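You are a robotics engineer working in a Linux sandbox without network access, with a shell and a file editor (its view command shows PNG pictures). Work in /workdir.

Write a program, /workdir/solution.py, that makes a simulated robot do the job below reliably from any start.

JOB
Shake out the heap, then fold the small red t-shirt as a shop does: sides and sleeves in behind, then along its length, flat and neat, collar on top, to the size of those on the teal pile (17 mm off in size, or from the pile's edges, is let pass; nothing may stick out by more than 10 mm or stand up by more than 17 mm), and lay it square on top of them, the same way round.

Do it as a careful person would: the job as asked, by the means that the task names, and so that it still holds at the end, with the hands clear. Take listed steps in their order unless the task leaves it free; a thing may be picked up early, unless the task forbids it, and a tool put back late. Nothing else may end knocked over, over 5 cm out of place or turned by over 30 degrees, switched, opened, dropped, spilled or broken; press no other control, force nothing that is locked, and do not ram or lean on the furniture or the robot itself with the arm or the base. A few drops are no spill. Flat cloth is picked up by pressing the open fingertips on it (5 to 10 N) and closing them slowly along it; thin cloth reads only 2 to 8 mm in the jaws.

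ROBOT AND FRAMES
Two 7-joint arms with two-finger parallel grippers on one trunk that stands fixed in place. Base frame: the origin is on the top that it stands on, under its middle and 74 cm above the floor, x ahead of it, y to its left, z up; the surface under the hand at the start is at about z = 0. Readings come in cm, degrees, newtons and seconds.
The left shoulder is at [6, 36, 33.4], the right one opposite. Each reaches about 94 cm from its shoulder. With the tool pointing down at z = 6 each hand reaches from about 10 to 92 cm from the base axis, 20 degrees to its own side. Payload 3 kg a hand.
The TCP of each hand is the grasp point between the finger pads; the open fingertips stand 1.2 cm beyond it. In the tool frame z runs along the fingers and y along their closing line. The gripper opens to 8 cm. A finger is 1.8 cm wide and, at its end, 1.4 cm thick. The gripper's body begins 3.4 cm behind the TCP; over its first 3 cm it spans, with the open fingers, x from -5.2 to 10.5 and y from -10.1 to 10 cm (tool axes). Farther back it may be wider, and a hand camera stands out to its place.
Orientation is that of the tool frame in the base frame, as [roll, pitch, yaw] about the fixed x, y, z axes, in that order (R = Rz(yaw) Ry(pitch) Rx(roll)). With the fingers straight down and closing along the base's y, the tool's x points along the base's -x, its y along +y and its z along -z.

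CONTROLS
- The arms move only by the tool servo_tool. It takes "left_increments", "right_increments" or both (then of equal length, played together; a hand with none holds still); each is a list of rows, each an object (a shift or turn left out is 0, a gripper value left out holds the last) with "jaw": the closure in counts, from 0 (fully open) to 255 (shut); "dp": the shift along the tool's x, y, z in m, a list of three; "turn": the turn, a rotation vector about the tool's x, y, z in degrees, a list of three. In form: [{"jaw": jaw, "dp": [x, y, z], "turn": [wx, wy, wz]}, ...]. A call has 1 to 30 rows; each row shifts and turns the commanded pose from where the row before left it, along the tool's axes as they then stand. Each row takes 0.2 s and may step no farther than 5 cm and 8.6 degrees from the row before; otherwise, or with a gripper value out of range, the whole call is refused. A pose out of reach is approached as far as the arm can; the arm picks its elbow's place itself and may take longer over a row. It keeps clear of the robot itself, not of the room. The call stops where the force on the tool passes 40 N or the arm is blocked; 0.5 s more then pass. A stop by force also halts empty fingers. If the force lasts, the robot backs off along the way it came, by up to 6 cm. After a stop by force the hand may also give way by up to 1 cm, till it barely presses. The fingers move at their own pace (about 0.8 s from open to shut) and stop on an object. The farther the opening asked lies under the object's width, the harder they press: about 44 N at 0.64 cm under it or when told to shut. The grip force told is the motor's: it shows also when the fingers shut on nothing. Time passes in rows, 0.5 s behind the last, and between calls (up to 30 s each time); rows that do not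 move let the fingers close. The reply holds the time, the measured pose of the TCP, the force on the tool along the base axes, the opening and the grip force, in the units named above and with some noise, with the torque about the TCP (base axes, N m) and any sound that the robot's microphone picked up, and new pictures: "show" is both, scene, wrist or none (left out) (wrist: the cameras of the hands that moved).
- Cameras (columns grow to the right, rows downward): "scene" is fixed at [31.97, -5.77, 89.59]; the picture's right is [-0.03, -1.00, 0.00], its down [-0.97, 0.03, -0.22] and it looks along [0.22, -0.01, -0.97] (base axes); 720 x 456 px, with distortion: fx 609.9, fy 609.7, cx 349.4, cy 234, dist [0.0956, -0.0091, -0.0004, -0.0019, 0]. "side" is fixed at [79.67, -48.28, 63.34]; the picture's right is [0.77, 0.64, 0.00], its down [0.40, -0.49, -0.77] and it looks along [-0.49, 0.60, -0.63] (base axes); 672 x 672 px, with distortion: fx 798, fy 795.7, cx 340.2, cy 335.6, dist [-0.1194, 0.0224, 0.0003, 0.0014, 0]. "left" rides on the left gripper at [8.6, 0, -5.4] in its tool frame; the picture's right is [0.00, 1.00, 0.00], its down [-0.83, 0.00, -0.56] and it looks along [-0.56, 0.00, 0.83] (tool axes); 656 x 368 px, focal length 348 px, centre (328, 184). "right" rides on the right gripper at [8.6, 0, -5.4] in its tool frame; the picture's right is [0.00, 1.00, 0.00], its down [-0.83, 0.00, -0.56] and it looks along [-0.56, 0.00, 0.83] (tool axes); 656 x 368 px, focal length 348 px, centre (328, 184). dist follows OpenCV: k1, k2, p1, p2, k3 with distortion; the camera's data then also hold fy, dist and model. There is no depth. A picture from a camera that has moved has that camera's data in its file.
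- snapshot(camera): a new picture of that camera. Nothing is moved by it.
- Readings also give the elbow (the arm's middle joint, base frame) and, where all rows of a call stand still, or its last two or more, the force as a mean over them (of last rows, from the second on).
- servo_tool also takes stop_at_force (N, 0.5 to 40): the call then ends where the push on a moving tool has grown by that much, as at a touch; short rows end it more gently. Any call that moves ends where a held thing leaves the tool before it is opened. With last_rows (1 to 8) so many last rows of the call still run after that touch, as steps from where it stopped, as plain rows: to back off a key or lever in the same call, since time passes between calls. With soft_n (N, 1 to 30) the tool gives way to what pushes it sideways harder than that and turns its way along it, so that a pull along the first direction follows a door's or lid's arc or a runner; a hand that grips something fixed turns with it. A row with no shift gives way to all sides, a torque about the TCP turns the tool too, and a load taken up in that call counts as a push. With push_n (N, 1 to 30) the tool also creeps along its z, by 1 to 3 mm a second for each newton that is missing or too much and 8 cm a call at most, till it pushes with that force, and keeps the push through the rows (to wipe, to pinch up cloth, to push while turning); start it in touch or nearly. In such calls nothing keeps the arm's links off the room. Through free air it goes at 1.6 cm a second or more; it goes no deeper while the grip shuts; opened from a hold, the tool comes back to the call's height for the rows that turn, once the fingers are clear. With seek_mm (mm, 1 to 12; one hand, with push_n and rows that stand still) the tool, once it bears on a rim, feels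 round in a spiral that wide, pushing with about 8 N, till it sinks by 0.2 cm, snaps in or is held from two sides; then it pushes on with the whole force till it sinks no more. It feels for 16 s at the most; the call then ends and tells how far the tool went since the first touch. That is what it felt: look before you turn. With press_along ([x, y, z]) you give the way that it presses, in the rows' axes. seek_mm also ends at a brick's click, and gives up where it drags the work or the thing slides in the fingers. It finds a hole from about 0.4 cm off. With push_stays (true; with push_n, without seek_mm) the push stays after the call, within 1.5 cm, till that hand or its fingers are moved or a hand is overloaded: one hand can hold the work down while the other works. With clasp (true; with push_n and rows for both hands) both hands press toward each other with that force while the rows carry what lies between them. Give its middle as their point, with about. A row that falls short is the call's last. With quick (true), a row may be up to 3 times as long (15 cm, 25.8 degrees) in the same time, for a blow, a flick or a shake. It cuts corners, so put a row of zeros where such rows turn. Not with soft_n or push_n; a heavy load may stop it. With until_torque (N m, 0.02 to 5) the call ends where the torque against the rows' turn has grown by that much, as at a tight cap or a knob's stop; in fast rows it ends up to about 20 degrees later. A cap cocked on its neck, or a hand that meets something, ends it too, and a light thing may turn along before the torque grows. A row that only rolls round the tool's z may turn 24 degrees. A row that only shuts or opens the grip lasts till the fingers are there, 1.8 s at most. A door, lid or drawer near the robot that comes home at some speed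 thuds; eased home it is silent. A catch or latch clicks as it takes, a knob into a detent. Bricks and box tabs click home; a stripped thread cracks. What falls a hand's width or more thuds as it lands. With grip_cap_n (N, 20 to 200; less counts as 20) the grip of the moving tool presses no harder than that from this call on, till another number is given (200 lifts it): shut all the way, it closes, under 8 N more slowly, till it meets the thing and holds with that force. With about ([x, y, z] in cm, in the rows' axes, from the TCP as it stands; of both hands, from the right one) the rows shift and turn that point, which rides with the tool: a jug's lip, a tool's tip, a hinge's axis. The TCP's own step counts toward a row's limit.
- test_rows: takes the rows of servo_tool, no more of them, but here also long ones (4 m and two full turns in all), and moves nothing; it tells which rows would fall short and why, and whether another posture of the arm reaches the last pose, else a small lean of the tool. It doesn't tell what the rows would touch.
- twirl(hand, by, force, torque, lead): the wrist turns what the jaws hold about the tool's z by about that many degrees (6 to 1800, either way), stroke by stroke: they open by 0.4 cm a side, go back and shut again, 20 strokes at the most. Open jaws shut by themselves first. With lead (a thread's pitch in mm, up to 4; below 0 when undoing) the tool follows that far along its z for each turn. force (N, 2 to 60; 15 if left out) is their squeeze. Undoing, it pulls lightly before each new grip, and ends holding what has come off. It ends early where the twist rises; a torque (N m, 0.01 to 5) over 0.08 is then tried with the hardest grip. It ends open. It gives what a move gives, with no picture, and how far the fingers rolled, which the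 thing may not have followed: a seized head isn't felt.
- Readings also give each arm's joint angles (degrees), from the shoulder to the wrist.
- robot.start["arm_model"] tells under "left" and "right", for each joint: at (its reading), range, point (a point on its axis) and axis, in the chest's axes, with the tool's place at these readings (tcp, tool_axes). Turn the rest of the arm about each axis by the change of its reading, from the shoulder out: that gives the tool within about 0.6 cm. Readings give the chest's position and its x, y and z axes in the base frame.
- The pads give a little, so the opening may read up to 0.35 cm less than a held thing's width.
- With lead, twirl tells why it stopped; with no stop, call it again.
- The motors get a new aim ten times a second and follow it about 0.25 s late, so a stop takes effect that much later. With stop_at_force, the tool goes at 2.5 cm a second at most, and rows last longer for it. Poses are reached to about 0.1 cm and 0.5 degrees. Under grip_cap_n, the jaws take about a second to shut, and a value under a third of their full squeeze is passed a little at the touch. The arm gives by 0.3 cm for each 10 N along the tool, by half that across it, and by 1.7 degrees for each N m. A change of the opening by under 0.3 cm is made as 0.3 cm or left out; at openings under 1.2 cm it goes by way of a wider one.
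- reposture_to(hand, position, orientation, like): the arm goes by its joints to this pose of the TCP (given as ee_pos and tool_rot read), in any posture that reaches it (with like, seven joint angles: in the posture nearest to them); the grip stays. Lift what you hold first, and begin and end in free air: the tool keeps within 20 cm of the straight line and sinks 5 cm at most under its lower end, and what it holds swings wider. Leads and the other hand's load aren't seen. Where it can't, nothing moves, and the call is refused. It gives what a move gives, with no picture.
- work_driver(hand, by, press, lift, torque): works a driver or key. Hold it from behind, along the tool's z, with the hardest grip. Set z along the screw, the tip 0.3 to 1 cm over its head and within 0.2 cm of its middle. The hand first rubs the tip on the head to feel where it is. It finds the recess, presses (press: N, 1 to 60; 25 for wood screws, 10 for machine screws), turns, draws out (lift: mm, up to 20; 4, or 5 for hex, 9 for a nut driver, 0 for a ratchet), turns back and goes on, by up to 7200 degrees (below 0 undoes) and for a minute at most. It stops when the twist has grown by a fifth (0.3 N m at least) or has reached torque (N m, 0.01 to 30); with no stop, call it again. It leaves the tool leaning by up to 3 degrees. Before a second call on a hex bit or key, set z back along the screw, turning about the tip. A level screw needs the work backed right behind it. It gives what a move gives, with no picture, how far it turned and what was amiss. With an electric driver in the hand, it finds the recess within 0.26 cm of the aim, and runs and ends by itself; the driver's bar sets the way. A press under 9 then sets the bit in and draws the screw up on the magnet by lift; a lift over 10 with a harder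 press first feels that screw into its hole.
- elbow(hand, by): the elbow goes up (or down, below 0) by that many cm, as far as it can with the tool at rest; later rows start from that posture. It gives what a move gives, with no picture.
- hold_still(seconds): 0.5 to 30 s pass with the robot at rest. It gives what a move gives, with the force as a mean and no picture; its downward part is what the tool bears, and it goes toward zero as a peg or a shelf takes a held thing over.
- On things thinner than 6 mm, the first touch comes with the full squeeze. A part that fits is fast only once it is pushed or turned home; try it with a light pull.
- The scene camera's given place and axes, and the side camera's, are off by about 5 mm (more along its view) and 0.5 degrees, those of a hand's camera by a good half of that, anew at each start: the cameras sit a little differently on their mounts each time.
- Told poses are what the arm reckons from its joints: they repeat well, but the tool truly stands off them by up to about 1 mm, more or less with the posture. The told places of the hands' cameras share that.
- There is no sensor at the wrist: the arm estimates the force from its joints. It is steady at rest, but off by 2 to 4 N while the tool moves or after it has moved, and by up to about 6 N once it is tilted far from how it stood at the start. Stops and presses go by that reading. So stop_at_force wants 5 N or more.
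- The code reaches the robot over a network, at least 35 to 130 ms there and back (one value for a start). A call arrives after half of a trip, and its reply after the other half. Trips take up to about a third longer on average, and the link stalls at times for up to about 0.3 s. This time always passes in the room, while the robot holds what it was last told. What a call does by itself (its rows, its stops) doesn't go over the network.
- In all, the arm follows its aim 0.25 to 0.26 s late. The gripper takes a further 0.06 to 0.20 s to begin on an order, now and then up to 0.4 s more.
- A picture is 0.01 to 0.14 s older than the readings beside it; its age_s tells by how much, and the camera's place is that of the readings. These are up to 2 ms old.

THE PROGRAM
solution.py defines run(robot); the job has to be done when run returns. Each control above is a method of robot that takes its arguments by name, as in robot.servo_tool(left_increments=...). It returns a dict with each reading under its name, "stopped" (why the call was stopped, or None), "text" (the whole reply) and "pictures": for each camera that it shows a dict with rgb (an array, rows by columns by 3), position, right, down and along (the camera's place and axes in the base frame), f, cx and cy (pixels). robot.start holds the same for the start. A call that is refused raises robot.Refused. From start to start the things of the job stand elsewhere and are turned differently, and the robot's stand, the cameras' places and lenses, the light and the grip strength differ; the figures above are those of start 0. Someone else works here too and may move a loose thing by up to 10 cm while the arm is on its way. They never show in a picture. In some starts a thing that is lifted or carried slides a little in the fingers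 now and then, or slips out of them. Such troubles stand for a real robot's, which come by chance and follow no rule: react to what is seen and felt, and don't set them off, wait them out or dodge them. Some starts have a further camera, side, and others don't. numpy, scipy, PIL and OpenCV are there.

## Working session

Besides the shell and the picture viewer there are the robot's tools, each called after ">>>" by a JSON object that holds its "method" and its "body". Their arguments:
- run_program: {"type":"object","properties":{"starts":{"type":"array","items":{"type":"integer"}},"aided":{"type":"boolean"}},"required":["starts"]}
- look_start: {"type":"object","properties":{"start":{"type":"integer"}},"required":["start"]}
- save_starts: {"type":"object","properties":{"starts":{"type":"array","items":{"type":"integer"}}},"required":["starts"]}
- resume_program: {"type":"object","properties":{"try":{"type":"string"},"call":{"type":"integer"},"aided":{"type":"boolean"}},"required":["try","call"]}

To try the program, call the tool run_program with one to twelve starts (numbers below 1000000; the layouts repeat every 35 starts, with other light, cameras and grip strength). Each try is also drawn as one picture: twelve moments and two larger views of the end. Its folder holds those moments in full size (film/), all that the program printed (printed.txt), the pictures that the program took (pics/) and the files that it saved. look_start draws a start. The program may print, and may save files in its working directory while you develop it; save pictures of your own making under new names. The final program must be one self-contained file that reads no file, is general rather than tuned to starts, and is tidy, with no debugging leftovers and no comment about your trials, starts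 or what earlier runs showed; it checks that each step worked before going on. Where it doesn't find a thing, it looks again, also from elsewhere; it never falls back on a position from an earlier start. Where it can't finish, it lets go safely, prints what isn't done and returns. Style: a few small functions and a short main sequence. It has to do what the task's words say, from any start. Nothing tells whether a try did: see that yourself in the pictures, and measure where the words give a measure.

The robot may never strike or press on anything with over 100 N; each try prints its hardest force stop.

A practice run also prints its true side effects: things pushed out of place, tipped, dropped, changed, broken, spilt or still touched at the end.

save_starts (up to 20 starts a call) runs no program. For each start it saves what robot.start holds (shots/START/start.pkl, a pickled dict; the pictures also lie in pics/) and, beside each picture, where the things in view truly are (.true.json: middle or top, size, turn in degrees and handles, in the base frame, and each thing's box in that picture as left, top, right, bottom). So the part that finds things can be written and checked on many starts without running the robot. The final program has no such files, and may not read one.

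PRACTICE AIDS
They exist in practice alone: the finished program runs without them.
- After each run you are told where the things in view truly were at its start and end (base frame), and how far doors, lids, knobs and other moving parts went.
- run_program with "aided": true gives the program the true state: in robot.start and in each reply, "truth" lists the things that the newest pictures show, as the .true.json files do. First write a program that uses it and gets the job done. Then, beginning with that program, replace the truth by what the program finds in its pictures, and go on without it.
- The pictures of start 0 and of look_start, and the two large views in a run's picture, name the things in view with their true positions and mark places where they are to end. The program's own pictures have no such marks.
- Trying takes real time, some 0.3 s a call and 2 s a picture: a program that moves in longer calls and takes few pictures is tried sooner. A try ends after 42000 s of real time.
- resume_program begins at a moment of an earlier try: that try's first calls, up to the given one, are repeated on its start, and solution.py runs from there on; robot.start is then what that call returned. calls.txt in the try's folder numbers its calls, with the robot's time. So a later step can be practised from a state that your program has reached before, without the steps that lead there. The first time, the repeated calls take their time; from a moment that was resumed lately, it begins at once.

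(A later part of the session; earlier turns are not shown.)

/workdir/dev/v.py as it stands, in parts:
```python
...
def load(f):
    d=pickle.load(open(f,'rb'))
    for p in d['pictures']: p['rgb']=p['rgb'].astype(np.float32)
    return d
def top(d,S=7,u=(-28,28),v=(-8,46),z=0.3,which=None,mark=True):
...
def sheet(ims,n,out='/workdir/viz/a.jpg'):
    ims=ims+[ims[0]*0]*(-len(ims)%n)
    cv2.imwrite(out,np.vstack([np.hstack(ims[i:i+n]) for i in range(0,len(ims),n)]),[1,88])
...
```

```bash
cd /workdir; cat dev/exp.py dev/devlog.py dev/build.sh; cat dev/v.py dev/h.py
```

```text
def run(robot):
    rig = Rig(Spy(robot))
    try: experiment(rig)
    except Trouble as e: print('TROUBLE', rig.robot.n, e); log('TROUBLE', e, rig.now['text'])
def experiment(rig):
    rng = np.random.default_rng(int(abs(rig.station().sum()) * 100))
    P = dict(bite=rng.choice([1.6, 2.2]), arch=rng.choice([0.4, 0.75]), sbite=rng.choice([2.2, 3.2]), tbite=rng.choice([3.5, 4.5])); log('PARAMS', P); print({k: float(v) for k, v in P.items()})
    pictures = survey(rig, EMPTY_ROOM); table = find_table(pictures)
    pictures = [balanced(p, table) for p in pictures]
    room = room_round(table, pictures); mask = red_patch(pictures, room)
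    centre = MAP_XY[room.pile_depth > 0].mean(0); top = 4.2
    rough = box_round(room.pile_depth > 0, 0)
    pile = measure_pile(opposite_views(rig, room, np.r_[centre, top], rough.frame.angle + 45, 46, 25), top, norm(MAP_XY - centre) < 22)
    log('PILE', top, pile); t = time.time()
    fold, spread = lays_to_fold(pile, room), lays_to_spread(room)
    log('PLAN', time.time() - t, *[best_lay(l, w) for l in (fold, spread) for w in (0, 1)])
    pickle.dump(dict(room=tuple(room), pile=(tuple(pile.frame), pile.width, pile.length)), open('room.pkl', 'wb'))
    for k in range(3):
        log('HALF', spread_by_tips(rig, room, mask, spread))
        pictures = [balanced(p, table) for p in survey(rig, room)]
        mask = red_patch(pictures, room); hem, width, misfit = find_hem(mask)
        save(rig, f'tips', pictures, mask=mask); log('HEM', hem, width, misfit)
        print('tips', rig.robot.n, rig.robot.things['red']['lies_open'], round(misfit, 2), end='; ')
        if misfit < 1.8: break
    else: return
    picks = merits_of(pick_paths(hem, width / 2 - 1.2), room); log('PICKS', picks)
    way = int(fold.merits.max(1).argmax()); frame = best_lay(fold, way)[0]
    log('HALF', lay_by_hem(rig, room, hem, width, int(picks.argmax()), frame, way, 45, 41), picks.argmax(), way)
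    def look(tag, frame, v, distance=55, z=0.3):
        pictures, mask = close_look(rig, room, frame, v, distance, z); save(rig, tag, pictures, mask=mask, frame=tuple(frame)); return mask
    mask = look('flat', frame, 20); frame = fitted(mask, frame, SHIRT); log('FRAME', frame)
    print('flat', rig.robot.n, rig.robot.things['red']['lies_open'], end='; ')
    save(rig, 'neck', opposite_views(rig, room, np.r_[frame.at((0, 35)), 0], frame.angle, 32, 15), frame=tuple(frame))
    W = 9.2
    for side in SIDES:
        uv = frame.local(MAP_XY[mask]); cuff = uv[np.argmax(side * uv[:, 0] + 0.2 * uv[:, 1])]
        hem_v = edge_of(mask, frame, (side * 12, 10), (0, -1))[1] + 1.3
        grips = np.array([edge_of(mask, frame, (0, hem_v + 1), (side, 0)) - (side * P['bite'], 1), cuff - (side * 2.6, 0.3)]); log('GRIPS', grips)
        fold_over(rig, room, Frame(frame.at((side * W, 0)), frame.angle - 90 * side), frame.at(grips), 3.2, 0.75, 0.4, 0.9)
        mask = look(f'side{side}', frame, 20)
    ends = np.array([edge_of(mask, frame, (side * 7, 30), (0, 1)) for side in SIDES]); L = frame.local(MAP_XY[mask])[:, 1].max()
    crease = L - 22.0; log('ENDS', ends, L)
    fold_over(rig, room, Frame(frame.at((0, crease)), frame.angle + 180), frame.at(ends - (0, P['sbite'])), P['sbite'] + 1, P['arch'], 1.0, 1.3)
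    mask = look('length', frame, 8, 42, 0.6)
    box = box_round(mask, frame.angle); log('BOX', box); f = box.frame
    print('packet', rig.robot.n, round(box.width, 1), round(box.length, 1), end='; ')
    ends = np.array([edge_of(mask, f, (side * 7, 0), (0, -1)) for side in SIDES]); v = ends[:, 1].mean() + P['tbite']; hang = box.length / 2 - v
    target = Frame(pile.frame.origin, pile.frame.angle + 180)
    lift = abreast(f, 7, v + hang * np.array([0, 0.1, 0.5, 0.9, 1]), np.array([1, 4, 0.6 * hang, hang, hang + 9]))
    put = abreast(target, 7, v + np.array([hang + 3, hang + 3, hang / 2 + 3, 3, 0]), top + np.array([hang + 5, hang + 1, hang / 2 + 1, 2.2, 1.3]))
    (lift, m1), (put, m2) = eased(lift, room), eased(put, room); way = np.minimum(m1, m2).argmax(); log('TRANSFER', m1, m2)
    pinch(rig, room, lift[way, 0], P['tbite'] + 1, direction(f.angle), 0.5)
    rig.go(lift[way, 1:], step=2.5); rig.check_hold(BOTH)
    rig.travel(put[way, 0], room, hang + 9, step=3); rig.go(put[way, 1:], step=1.6); rig.check_hold(BOTH)
    let_go(rig, -direction(target.angle))
    look('pile', target, 0, 42, top + 0.6)
    save(rig, 'slant', opposite_views(rig, room, np.r_[target.origin, top], target.angle + 45, 36, 50), frame=tuple(target))
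    print('done', rig.robot.n)


# ---- dev
import pickle, time
LOG = open('log.txt', 'w')
def log(*a): print(*a, file=LOG, flush=True)
np.set_printoptions(precision=2, suppress=True, linewidth=200)
class Spy:
    def __init__(s, robot): s.r = robot; s.start = robot.start; s.n = 0; s.truth = robot.start.get('truth') or []; s.Refused = robot.Refused; s.clock = 0; s.saved = 0; s.things = {}
    def __getattr__(s, name):
        def call(**kw):
            t = time.time(); r = getattr(s.r, name)(**kw); s.n += 1
            for x in r.get('truth') or []:
                if 'red' in x['name']: s.things['red'] = x
            if 'clock' in r:
                g = Rig(s); g.now = r; s.clock = r['clock']
                log(f"#{s.n} real {time.time()-t:.0f} clk {r['clock']}", *[f"{h[0]} {g.pose(i).round(1).tolist()} F{r[h+'_force']} g{r[h+'_finger_gap']}" for i, h in enumerate(NAMES)],
                    str(r['stopped'])[:60], [k for k in kw if 'incr' not in k], len(kw.get('left_increments') or kw.get('right_increments') or []))
            return r
        return call
def small(p): return dict(p, rgb=p['rgb'].astype(np.float16) if p['rgb'].dtype != np.uint8 else p['rgb'])
def save(rig, tag, pictures, **kw):
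    s = rig.robot
    pickle.dump(dict(kw, tag=tag, n=s.n, clock=s.clock, truth=s.things.get('red'), pictures=[small(p) for p in pictures]), open(f'look{s.saved:02d}.pkl', 'wb')); s.saved += 1
    log('LOOK', s.saved - 1, tag, 'call', s.n, s.things.get('red'))
cd /workdir; cat src/[a-z]_*.py dev/devlog.py ${1:-dev/exp.py} > solution.py; cd /tmp && python -c "exec(open('/workdir/solution.py').read())"
"""v.py RUN starts... [--tags a,b] : top views of saved looks in the shirt's frame"""
import pickle, sys, glob, cv2, numpy as np
exec(''.join(open(f).read() for f in sorted(glob.glob('/workdir/src/[a-z]_*.py'))))
np.set_printoptions(precision=1,suppress=True,linewidth=200)
def load(f):
    d=pickle.load(open(f,'rb'))
    for p in d['pictures']: p['rgb']=p['rgb'].astype(np.float32)
    return d
def top(d,S=7,u=(-28,28),v=(-8,46),z=0.3,which=None,mark=True):
    fr=Frame(*d['frame']) if 'frame' in d else Frame(MAP_XY[d['mask']].mean(0)-(19,0),0)
    uv=np.stack(np.meshgrid(np.arange(u[1],u[0],-1/S),np.arange(v[1],v[0],-1/S)),-1); xy=fr.at(uv)
    im=np.zeros(xy.shape[:2]+(3,)); w=np.zeros(xy.shape[:2])-1e9
    for i,p in enumerate(d['pictures']):
        if which is not None and i!=which: continue
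        c,seen=sample(p,xy,z); q=np.where(seen,-norm(xy-p['position'][:2])*(len(d['pictures'])>2)-i*0.01,-1e8); m=q>w; im[m]=c[m]; w[m]=q[m]
    im=np.clip(im*np.array([215,200,170]),0,255).astype(np.uint8)[:,:,::-1].copy()
    px=lambda q:(int((u[1]-q[0])*S),int((v[1]-q[1])*S))
    t=d['truth']
    if t and mark:
        for i,c in enumerate(t['own_corners']+[t['neck']]):
            cv2.circle(im,px(fr.local(np.array(c[:2]))),3,[(255,0,0),(255,255,0),(0,255,0),(0,255,255),(255,255,255)][i],-1)
    return im
def sheet(ims,n,out='/workdir/viz/a.jpg'):
    ims=ims+[ims[0]*0]*(-len(ims)%n)
    cv2.imwrite(out,np.vstack([np.hstack(ims[i:i+n]) for i in range(0,len(ims),n)]),[1,88])
if __name__=='__main__':
    a=[x for x in sys.argv[1:] if '=' not in x]; o=dict(x.split('=') for x in sys.argv[1:] if '=' in x)
    ims=[]
    for s in a[1:]:
        for f in sorted(glob.glob(f'/workdir/runs/{a[0]}_start{s}/look*.pkl')):
            d=load(f)
            if 'tags' in o and not any(d['tag'].startswith(t) for t in o['tags'].split(',')): continue
            im=top(d,float(o.get('S',7)),eval(o.get('u','(-28,28)')),eval(o.get('v','(-8,46)')),float(o.get('z',0.3)),mark='nomark' not in o)
            cv2.putText(im,f"{s}/{f[-6:-4]} {d['tag']} {d['truth'] and d['truth']['lies_open']}",(3,14),0,0.5,(0,0,0),1); ims.append(im)
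    sheet(ims,int(o.get('n',4)))
"""h.py RUN start/look ... : stereo height maps"""
exec(open('/workdir/dev/v.py').read().split("if __name__")[0])
def relief(pictures,xy,heights,win=9):
    sc=[]
    for z in heights:
        g=[]
        for p in pictures:
            c,seen=sample(p,xy,z); a=np.log(c.sum(-1)); a=cv2.GaussianBlur(a,(0,0),0.8)-cv2.GaussianBlur(a,(0,0),4); g.append(a)
        B=lambda x:cv2.GaussianBlur(x,(0,0),win/2)
        sc.append(B(g[0]*g[1])/np.sqrt(B(g[0]**2)*B(g[1]**2)+1e-10))
    sc=np.array(sc); return heights[sc.argmax(0)],sc.max(0)
def hmap(d,S,u,v,z0,z1=5):
    fr=Frame(*d['frame']); uv=np.stack(np.meshgrid(np.arange(u[1],u[0],-1/S),np.arange(v[1],v[0],-1/S)),-1)
    h,q=relief(d['pictures'][:2],fr.at(uv),np.arange(z0-1.5,z0+z1,0.08))
    im=cv2.applyColorMap(np.clip((h-z0+0.5)/5*255,0,255).astype(np.uint8),cv2.COLORMAP_TURBO); im[q<0.4]=128
    for y in range(14,h.shape[0],28):
        for x in range(4,h.shape[1]-20,34):
            if q[y,x+10]>0.4: cv2.putText(im,'%.1f'%(h[y,x+10]-z0),(x,y+4),0,0.35,(0,0,0),1)
    return im
if __name__=='__main__':
    a=[x for x in sys.argv[1:] if '=' not in x]; o=dict(x.split('=') for x in sys.argv[1:] if '=' in x); ims=[]
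    for s in a[1:]:
        st,k=s.split('/'); d=load(f'/workdir/runs/{a[0]}_start{st}/look{int(k):02d}.pkl'); u,v=eval(o.get('u','(-14,14)')),eval(o.get('v','(-6,24)')); z0=float(o.get('z',0))
        ims+=[top(d,12,u,v,z0+1,0,False),hmap(d,12,u,v,z0)]
    sheet(ims,int(o.get('n',4)))
```

```bash
cd /workdir; ls runs; ls runs/012_start11; python dev/v.py 012 11 tags=flat,side,length n=4 S=7; cat runs/012_start11/printed.txt; cut -c1-260 runs/012_start11/log.txt | tail -50
```

```text
002_start1
004_start0
005_start0
005_start17
005_start25
005_start28
006_start0
006_start11
006_start17
006_start2
006_start21
006_start22
006_start23
006_start25
006_start26
006_start28
006_start7
006_start9
007_start0
007_start1
007_start10
007_start13
007_start16
007_start18
007_start19
007_start27
007_start3
007_start34
007_start4
007_start5
008_start11
008_start12
008_start14
008_start15
008_start17
008_start2
008_start20
008_start4
008_start6
008_start7
008_start8
008_start9
009_start21
009_start22
009_start23
009_start24
009_start25
009_start26
009_start28
009_start29
009_start30
009_start31
009_start32
009_start4
010_start0
010_start1
010_start12
010_start15
010_start16
010_start2
010_start20
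010_start28
010_start29
010_start3
010_start34
010_start5
011_start1
011_start12
011_start29
012_start0
012_start1
012_start11
012_start14
012_start17
012_start2
012_start21
012_start22
012_start28
012_start7
012_start8
012_start9
calls.txt
film
film.png
log.txt
look00.pkl
look01.pkl
look02.pkl
look03.pkl
look04.pkl
look05.pkl
pics
printed.txt
room.pkl
solution.py
{'bite': 1.6, 'arch': 0.4, 'sbite': 2.2, 'tbite': 3.5}
tips 31 0.6 1.33; flat 43 0.91; packet 76 18.8 22.5; TROUBLE 79 the cloth is not in the fingers
#54 real 6 clk 153.3 l [43.8, 57.7, 31.7, -58.1, -0.8, -0.0] F[-1.3, 0.5, 2.3] g2.41 r [27.2, 0.1, 43.7, -26.3, -6.5, 2.9] F[0.3, -1.2, 0.9] g2.38 None [] 30
#55 real 1 clk 154.5 l [38.1, 63.0, 32.0, -44.9, -0.1, -0.1] F[0.3, -0.4, 1.5] g2.41 r [30.7, 0.2, 44.9, -26.1, -7.1, 3.5] F[-0.6, -0.4, -0.1] g2.38 None [] 2
#57 real 4 clk 161.8 l [38.1, 63.0, 32.0, -45.1, -0.2, 0.1] F[1.4, 1.7, 1.3] g2.41 r [47.6, -8.1, 44.8, 154.1, 6.9, -3.6] F[-0.2, -1.3, 0.7] g2.38 None [] 29
LOOK 3 side1 call 58 {'name': 'small red t-shirt', 'centre': [38.0, -8.2, 0.6], 'corners': [[12.5, -8.4, 0.7], [43.6, -27.8, 0.5], [59.6, -6.6, 0.7], [22.6, 11.2, 1.3]], 'top_z': 3.9, 'own_corners': [[13.4, -8.0, 0.2], [21.4, 6.0, 1.8], [50.5, -8.0, 2.7], [38.
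GRIPS [[-14.45   0.2 ]
 [-18.78  27.55]]
#59 real 4 clk 168.7 l [44.7, -15.5, 20.3, -182.4, -17.1, -0.2] F[0.0, 0.2, 1.6] g3.22 r [11.9, -6.5, 21.9, 0.4, -27.6, -0.5] F[0.5, -0.5, -0.3] g3.19 None [] 30
#60 real 6 clk 171.9 l [37.1, -25.6, 1.1, -206.1, -19.7, 0.2] F[0.6, -1.5, 3.6] g3.22 r [14.4, -9.5, 1.0, -26.0, -9.8, 0.2] F[0.2, -1.2, 1.6] g3.19 None [] 12
#61 real 29 clk 174.9 l [37.6, -24.2, 0.9, -205.9, -19.9, -0.3] F[0.1, -2.7, 7.9] g0.22 r [15.0, -8.1, 0.6, -26.0, -9.8, 0.2] F[1.0, -1.3, 2.5] g0.25 None ['push_n'] 12
#62 real 34 clk 179.0 l [45.9, -7.2, 1.0, -206.4, -0.0, 0.2] F[-2.0, -2.5, 8.5] g0.22 r [19.4, 0.9, 0.7, -26.3, 0.1, -0.0] F[-0.7, -2.0, 3.2] g0.25 None [] 17
#63 real 30 clk 181.4 l [47.6, -3.7, 9.7, -206.3, 0.1, 0.0] F[-0.7, -1.2, 2.4] g2.41 r [21.1, 4.2, 9.6, -26.3, 0.1, 0.0] F[-0.1, 0.8, -0.1] g2.44 None [] 9
#64 real 4 clk 188.2 l [40.1, 60.3, 32.3, -51.5, -0.2, 0.3] F[1.4, -1.5, 2.0] g2.41 r [28.8, 0.2, 44.3, -25.9, -7.0, 3.4] F[-0.1, -0.4, 1.8] g2.44 None [] 30
#65 real 1 clk 189.1 l [38.2, 63.0, 32.0, -45.4, 0.3, -0.3] F[-0.4, -1.7, 2.1] g2.41 r [30.7, 0.2, 44.9, -25.9, -7.0, 3.4] F[-1.3, 0.0, -0.1] g2.44 None [] 1
#67 real 4 clk 195.4 l [38.3, 63.0, 32.0, -45.0, -0.2, 0.2] F[1.4, -0.1, 2.7] g2.41 r [47.6, -8.2, 44.8, 153.8, 6.9, -3.6] F[-0.2, -1.4, 0.8] g2.44 None [] 28
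LOOK 4 side-1 call 68 {'name': 'small red t-shirt', 'centre': [40.2, -3.7, 0.8], 'corners': [[16.0, 0.1, 0.2], [54.7, -19.8, 0.8], [60.7, -5.1, 0.8], [23.6, 12.8, 1.3]], 'top_z': 5.2, 'own_corners': [[18.9, 2.8, 1.6], [22.6, 7.7, 1.9], [52.4, -6.0, 2.2], [44.9
ENDS [[ 7.  39.9]
 [-7.  40.7]] 41.11797069249656
#69 real 7 clk 200.7 l [59.6, -6.2, 1.1, -116.2, -5.1, -10.9] F[-2.2, -1.7, 0.3] g3.19 r [54.1, -19.0, 1.0, 63.8, 5.3, 10.9] F[1.2, -1.4, 1.2] g3.25 None [] 21
#70 real 25 clk 203.7 l [58.2, -5.8, 0.6, -116.0, -4.6, -10.9] F[2.0, -2.8, 7.9] g0.22 r [52.8, -18.2, 0.5, 64.0, 5.4, 11.1] F[1.1, -1.9, 6.2] g0.17 None ['push_n'] 12
#71 real 50 clk 210.0 l [25.5, 10.6, 1.3, -115.9, -5.4, -10.7] F[-1.8, -1.4, 4.6] g0.22 r [18.7, -1.7, 1.1, 63.9, 5.2, 10.7] F[1.1, -1.5, 1.9] g0.17 None [] 28
#72 real 26 clk 213.4 l [22.0, 12.3, 10.2, -115.9, -5.7, -11.0] F[-0.4, -0.3, 0.0] g2.41 r [15.3, 0.0, 10.0, 63.9, 5.3, 10.6] F[0.0, -1.5, -0.6] g2.41 None [] 9
#73 real 4 clk 220.2 l [23.6, 3.7, 32.8, -26.3, -7.2, 3.9] F[1.0, -0.7, 2.7] g2.41 r [47.3, -43.3, 32.0, 44.9, -0.2, -0.2] F[0.1, -0.2, 0.6] g2.41 None [] 30
#75 real 4 clk 226.8 l [33.2, -1.0, 32.8, -206.1, 7.2, -3.7] F[-1.0, -1.9, 1.3] g2.41 r [47.3, -43.3, 32.0, 44.9, 0.4, 0.1] F[1.1, -0.2, 0.8] g2.41 None [] 29
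LOOK 5 length call 76 {'name': 'small red t-shirt', 'centre': [29.1, 1.7, 1.5], 'corners': [[14.3, 0.4, 0.2], [33.9, -9.4, 2.9], [41.0, 5.5, 1.6], [21.8, 13.9, 1.1]], 'top_z': 3.9, 'own_corners': [[17.3, 3.4, 2.0], [20.4, 8.5, 1.9], [30.4, 2.7, 0.9], [30.3, -3
BOX Box(frame=Frame(origin=array([27.92,  2.14]), angle=np.float64(-26.574509887197845)), width=np.float64(18.80416269763221), length=np.float64(22.470671595996382))
TRANSFER [ 1.96 -6.19] [  2.13 -22.51]
#77 real 10 clk 233.8 l [22.4, 12.8, 1.6, -116.6, -10.5, -1.9] F[0.5, 0.9, 2.2] g4.48 r [16.1, 0.2, 1.7, 63.4, 5.1, 10.6] F[-1.1, 0.0, 1.8] g4.51 None [] 21
#78 real 28 clk 236.8 l [24.3, 11.8, 1.1, -116.8, -10.4, -1.7] F[-0.6, 1.0, 5.8] g0.0 r [18.1, -0.6, 0.9, 63.4, 5.1, 10.5] F[-2.3, -1.0, 4.9] g0.0 None ['push_n'] 12
#79 real 10 clk 240.2 l [41.2, 3.6, 27.5, -116.5, -5.3, -10.6] F[0.2, 1.2, 1.9] g0.0 r [34.8, -9.2, 27.4, 63.4, 5.4, 11.2] F[1.4, -0.6, 0.9] g0.0 None [] 14
TROUBLE the cloth is not in the fingers clock: 240.2
left_ee_pos: [41.32, 3.77, 28.68]
left_tool_rot: [-180.0, 11.8, 63.5]
left_force: [0.2, 1.2, 1.9]
left_ft_torque: [-0.27, 0.14, -0.07]
left_finger_gap: 0.0
left_grasp_force: 27.9
left_joint angles: [52.7, -10.1, -13.3, 137.9, 12.1, 49.9, -84.6]
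left_elbow: [8.9, 35.3, 65.9]
right_ee_pos: [34.71, -9.48, 28.59]
right_tool_rot: [179.8, 12.4, -116.6]
right_force: [1.4, -0.6, 0.9]
right_ft_torque: [0.04, 0.17, -0.1]
right_finger_gap: 0.0
right_grasp_force: 27.9
right_joint angles: [107.0, -64.4, -63.0, 153.9, -59.6, 66.3, 21.2]
right_elbow: [20.91, -59.61, 50.41]
left joints allow a turn about the tool's z of: [130.0, -200.0]
right joints allow a turn about the tool's z of: [190.0, -240.0]
chest position: [-0.01, 0.0, 33.39]
chest axes: [[1.0, 0.0, 0.0], [0.0, 1.0, 0.0], [0.0, 0.0, 1.0]]
```

View /workdir/viz/a.jpg

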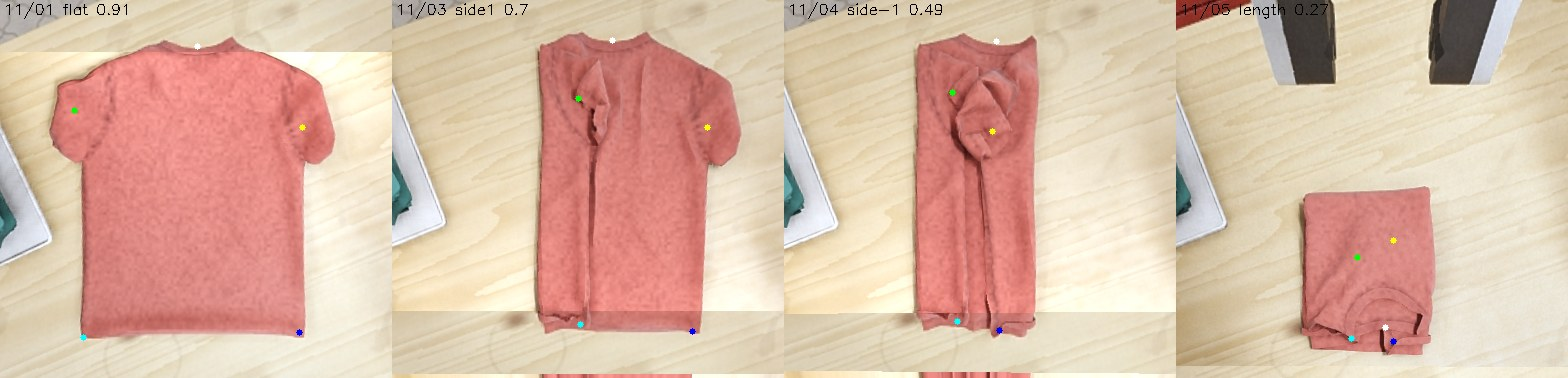

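View /workdir/start0/pics/000_side.png

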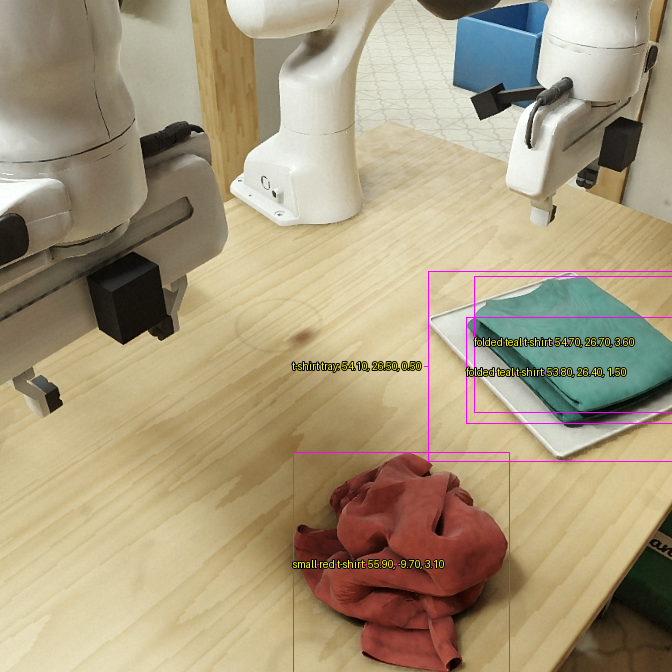

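```bash
cd /workdir; python dev/h.py 012 11/5 11/4 "u=(-14,14)" "v=(-7,23)" n=4; cp viz/a.jpg viz/b.jpg; python dev/h.py 012 11/3 11/4 "u=(-14,14)" "v=(16,46)" n=4; python -c "
import cv2,numpy as np
a=cv2.imread('/workdir/viz/a.jpg');b=cv2.imread('/workdir/viz/b.jpg');cv2.imwrite('/workdir/viz/a.jpg',np.vstack([b,a]))"; ls runs/012_start11/pics | tail -8; ls runs/012_start11/film
```

```text
087_right.json
087_right.png
090_right.json
090_right.png
097_left.json
097_left.png
100_left.json
100_left.png
00_0s.png
01_16s.png
02_48s.png
03_62s.png
04_82s.png
05_104s.png
06_118s.png
07_143s.png
08_162s.png
09_181s.png
10_227s.png
11_240s.png
```

View /workdir/viz/a.jpg

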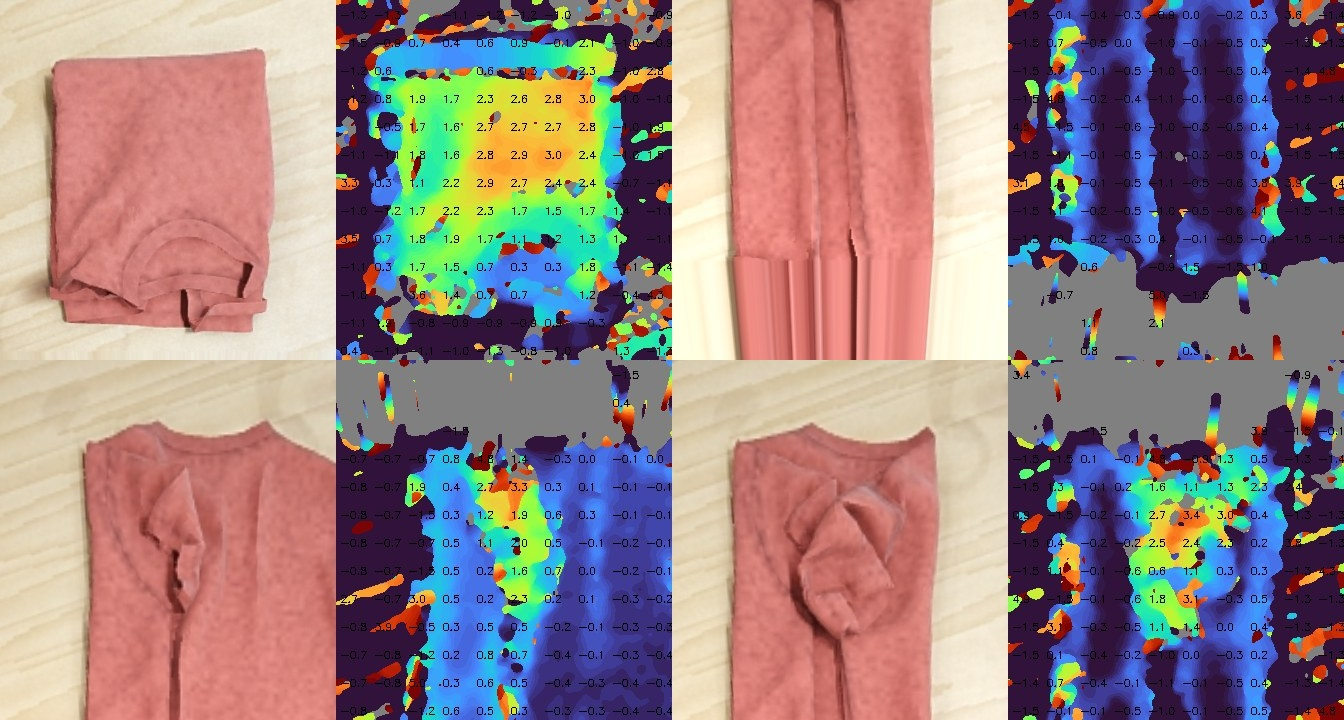

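```bash
cd /workdir; for s in 0 1 2 7 8 9 11 14 17 21 22 28; do echo $s $(ls runs/012_start$s/film) ; grep -E "^#(3[2-9]|4[0-3]) " runs/012_start$s/log.txt | awk '{printf "%s:%s ", $1,$5}'; echo; done; python dev/v.py 012 0 1 2 7 8 9 11 14 17 21 22 28 tags=flat n=5 S=5.5
```

```text
0 00_0s.png 01_11s.png 02_37s.png 03_55s.png 04_73s.png 05_89s.png 06_102s.png 07_118s.png 08_135s.png 09_169s.png 10_191s.png 11_201s.png
#32:83.5 #33:86.5 #34:89.0 #35:91.4 #36:93.3 #37:96.3 #38:101.7 #39:105.5 #40:110.5 #42:117.9 
1 00_0s.png 01_11s.png 02_38s.png 03_53s.png 04_64s.png 05_79s.png 06_94s.png 07_106s.png 08_121s.png 09_130s.png 10_152s.png 11_168s.png
#32:91.8 #33:94.3 #34:97.5 #35:99.3 #36:100.9 #37:106.3 #38:108.9 #39:114.0 #41:120.6 #43:123.2 
2 00_0s.png 01_5s.png 02_18s.png 03_37s.png 04_43s.png 05_49s.png 06_63s.png 07_73s.png 08_84s.png 09_91s.png 10_102s.png 11_106s.png
#32:84.3 #33:87.3 #34:90.9 #35:92.2 #36:94.2 #37:97.0 #38:102.5 #39:105.2 #40:106.3 
7 00_0s.png 01_5s.png 02_11s.png 03_17s.png 04_34s.png 05_44s.png 06_56s.png 07_65s.png 08_75s.png 09_85s.png 10_91s.png 11_91s.png
#32:84.7 #33:87.7 #34:90.9 
8 00_0s.png 01_6s.png 02_17s.png 03_41s.png 04_48s.png 05_53s.png 06_63s.png 07_73s.png 08_84s.png 09_100s.png 10_106s.png 11_108s.png
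#32:83.6 #33:85.3 #34:88.6 #35:90.6 #36:92.6 #37:94.3 #38:100.1 #39:106.0 #40:107.5 
9 00_0s.png 01_5s.png 02_17s.png 03_34s.png 04_43s.png 05_49s.png 06_64s.png 07_72s.png 08_84s.png 09_89s.png 10_106s.png 11_106s.png
#32:86.5 #33:88.9 #34:91.0 #35:93.1 #36:100.1 #37:106.0 
11 00_0s.png 01_16s.png 02_48s.png 03_62s.png 04_82s.png 05_104s.png 06_118s.png 07_143s.png 08_162s.png 09_181s.png 10_227s.png 11_240s.png
#32:81.8 #33:84.8 #34:87.7 #35:89.5 #36:91.1 #37:92.6 #38:98.1 #39:103.9 #40:110.9 #42:117.5 
14 00_0s.png 01_5s.png 02_16s.png 03_33s.png 04_39s.png 05_48s.png 06_48s.png 07_57s.png 08_64s.png 09_74s.png 10_80s.png 11_80s.png
#32:77.1 #33:79.6 
17 00_0s.png 01_5s.png 02_12s.png 03_12s.png 04_18s.png 05_35s.png 06_45s.png 07_51s.png 08_56s.png 09_56s.png 10_64s.png 11_69s.png

21 00_0s.png 01_5s.png 02_18s.png 03_42s.png 04_47s.png 05_54s.png 06_69s.png 07_79s.png 08_91s.png 09_98s.png 10_116s.png 11_117s.png
#32:91.4 #33:94.4 #34:98.3 #35:100.5 #36:102.1 #37:107.7 #38:113.2 #39:115.8 #40:117.0 
22 00_0s.png 01_5s.png 02_5s.png 03_11s.png 04_11s.png 05_17s.png 06_17s.png 07_38s.png 08_38s.png 09_46s.png 10_46s.png 11_50s.png

28 00_0s.png 01_5s.png 02_18s.png 03_35s.png 04_45s.png 05_50s.png 06_63s.png 07_69s.png 08_76s.png 09_86s.png 10_98s.png 11_98s.png
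#32:85.9 #33:88.8 #34:91.2 #35:94.0 #36:95.9 #37:97.7 
```

View /workdir/viz/a.jpg

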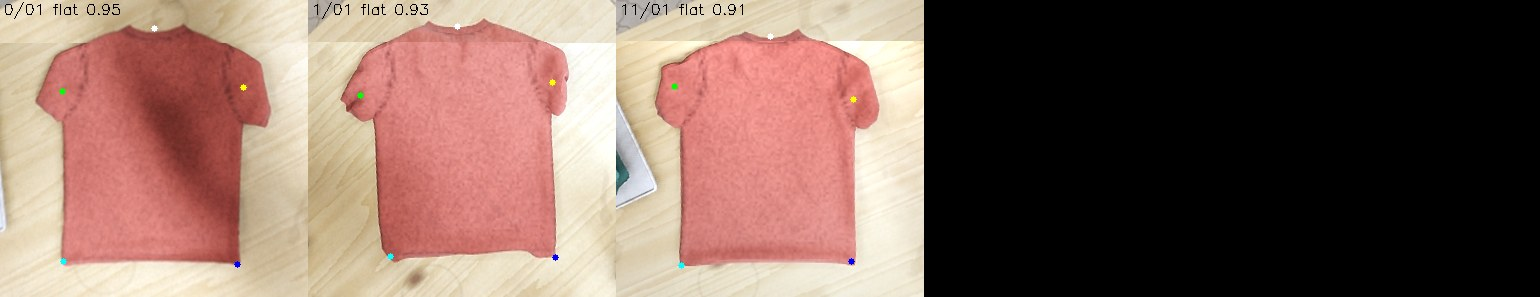

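```bash
cd /workdir; python -c "
import cv2,numpy as np
fs=['runs/012_start1/film/06_94s.png','runs/012_start21/film/09_98s.png','runs/012_start2/film/09_91s.png','runs/012_start9/film/09_89s.png','runs/012_start11/film/05_104s.png','runs/012_start0/film/06_102s.png']
ims=[cv2.imread(f) for f in fs]; print([i.shape for i in ims])
ims=[cv2.resize(i,(640,480)) for i in ims]
cv2.imwrite('viz/a.jpg',np.vstack([np.hstack(ims[:3]),np.hstack(ims[3:])]))"
```

```text
[(400, 640, 3), (400, 640, 3), (400, 640, 3), (400, 640, 3), (400, 640, 3), (400, 640, 3)]
```

View /workdir/viz/a.jpg

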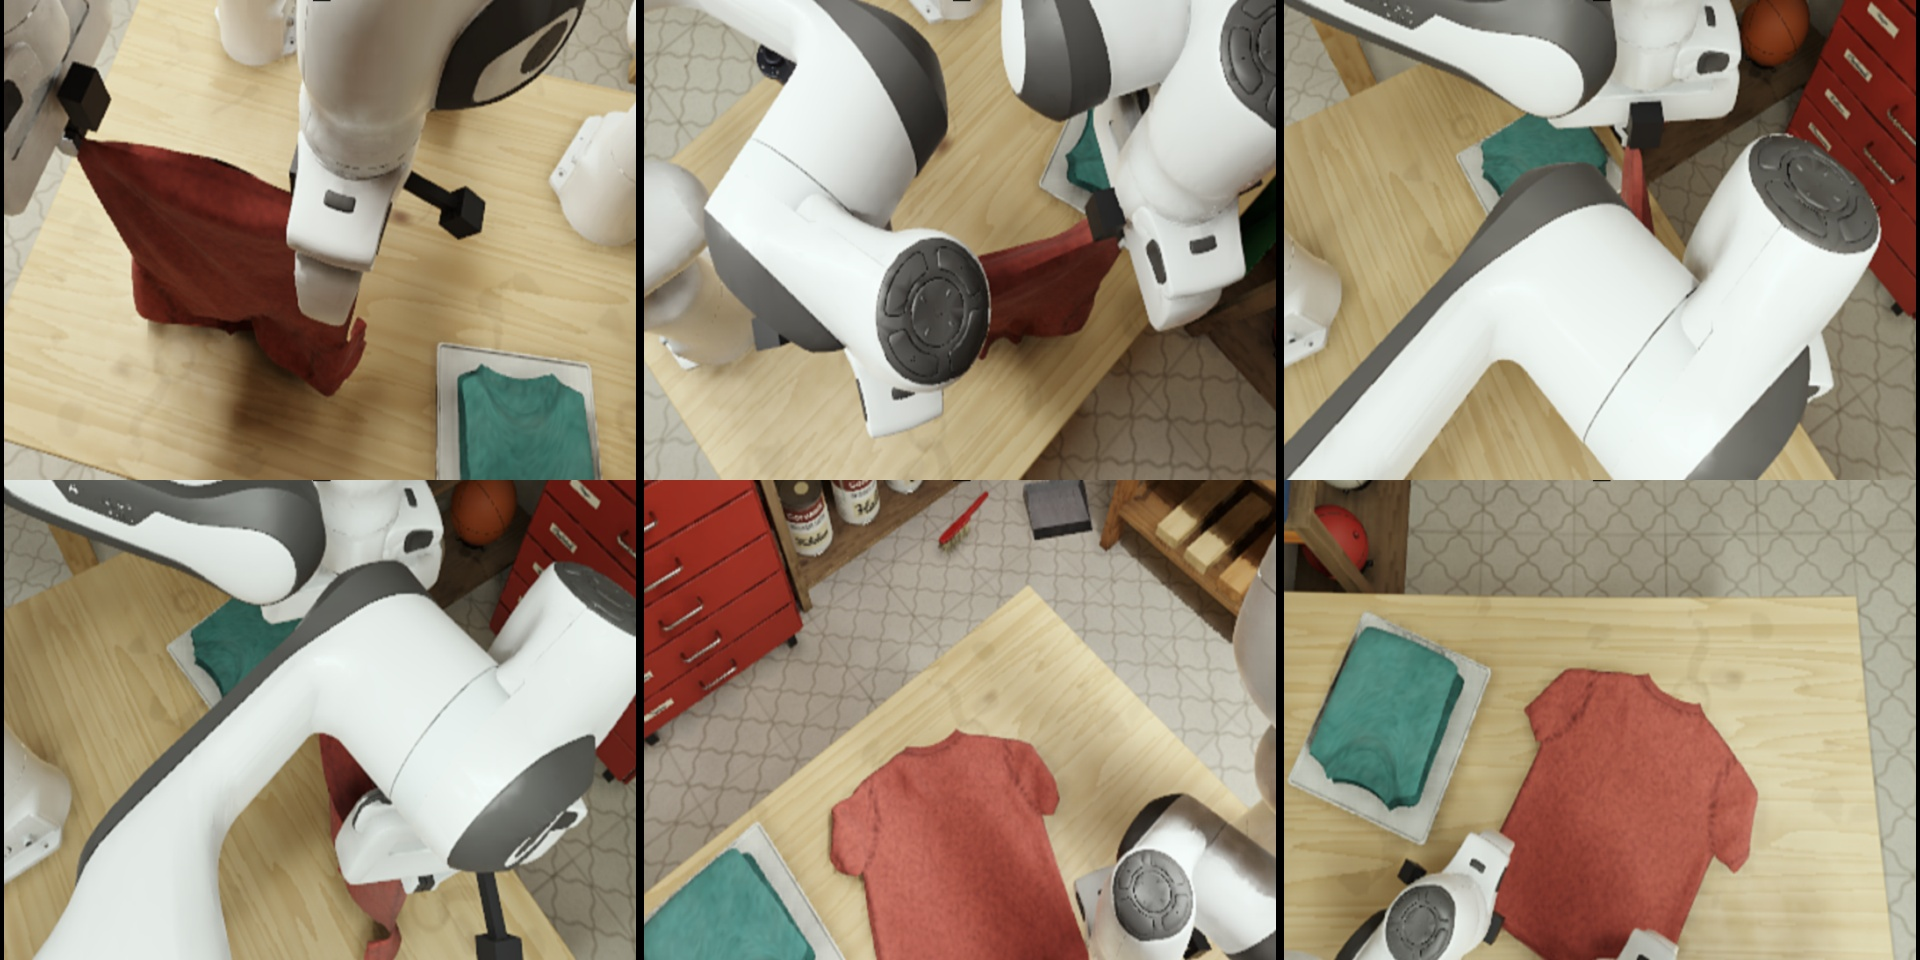

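```bash
cd /workdir; python - <<'E'
import cv2,numpy as np
exec(open('/workdir/dev/v.py').read().split("if __name__")[0])
ims=[]
for f,u,v,z in (('012_start11/look05',(-12,12),(-6,6),1.5),('012_start11/look04',(-12,12),(-5,7),0.8),('012_start0/look04',(-12,12),(-5,7),0.8)):
    d=load(f'runs/{f}.pkl')
    ims+=[top(d,26,u,v,z,k,False) for k in (0,1)]
sheet(ims,2)
E
```

```text
(no output)
```

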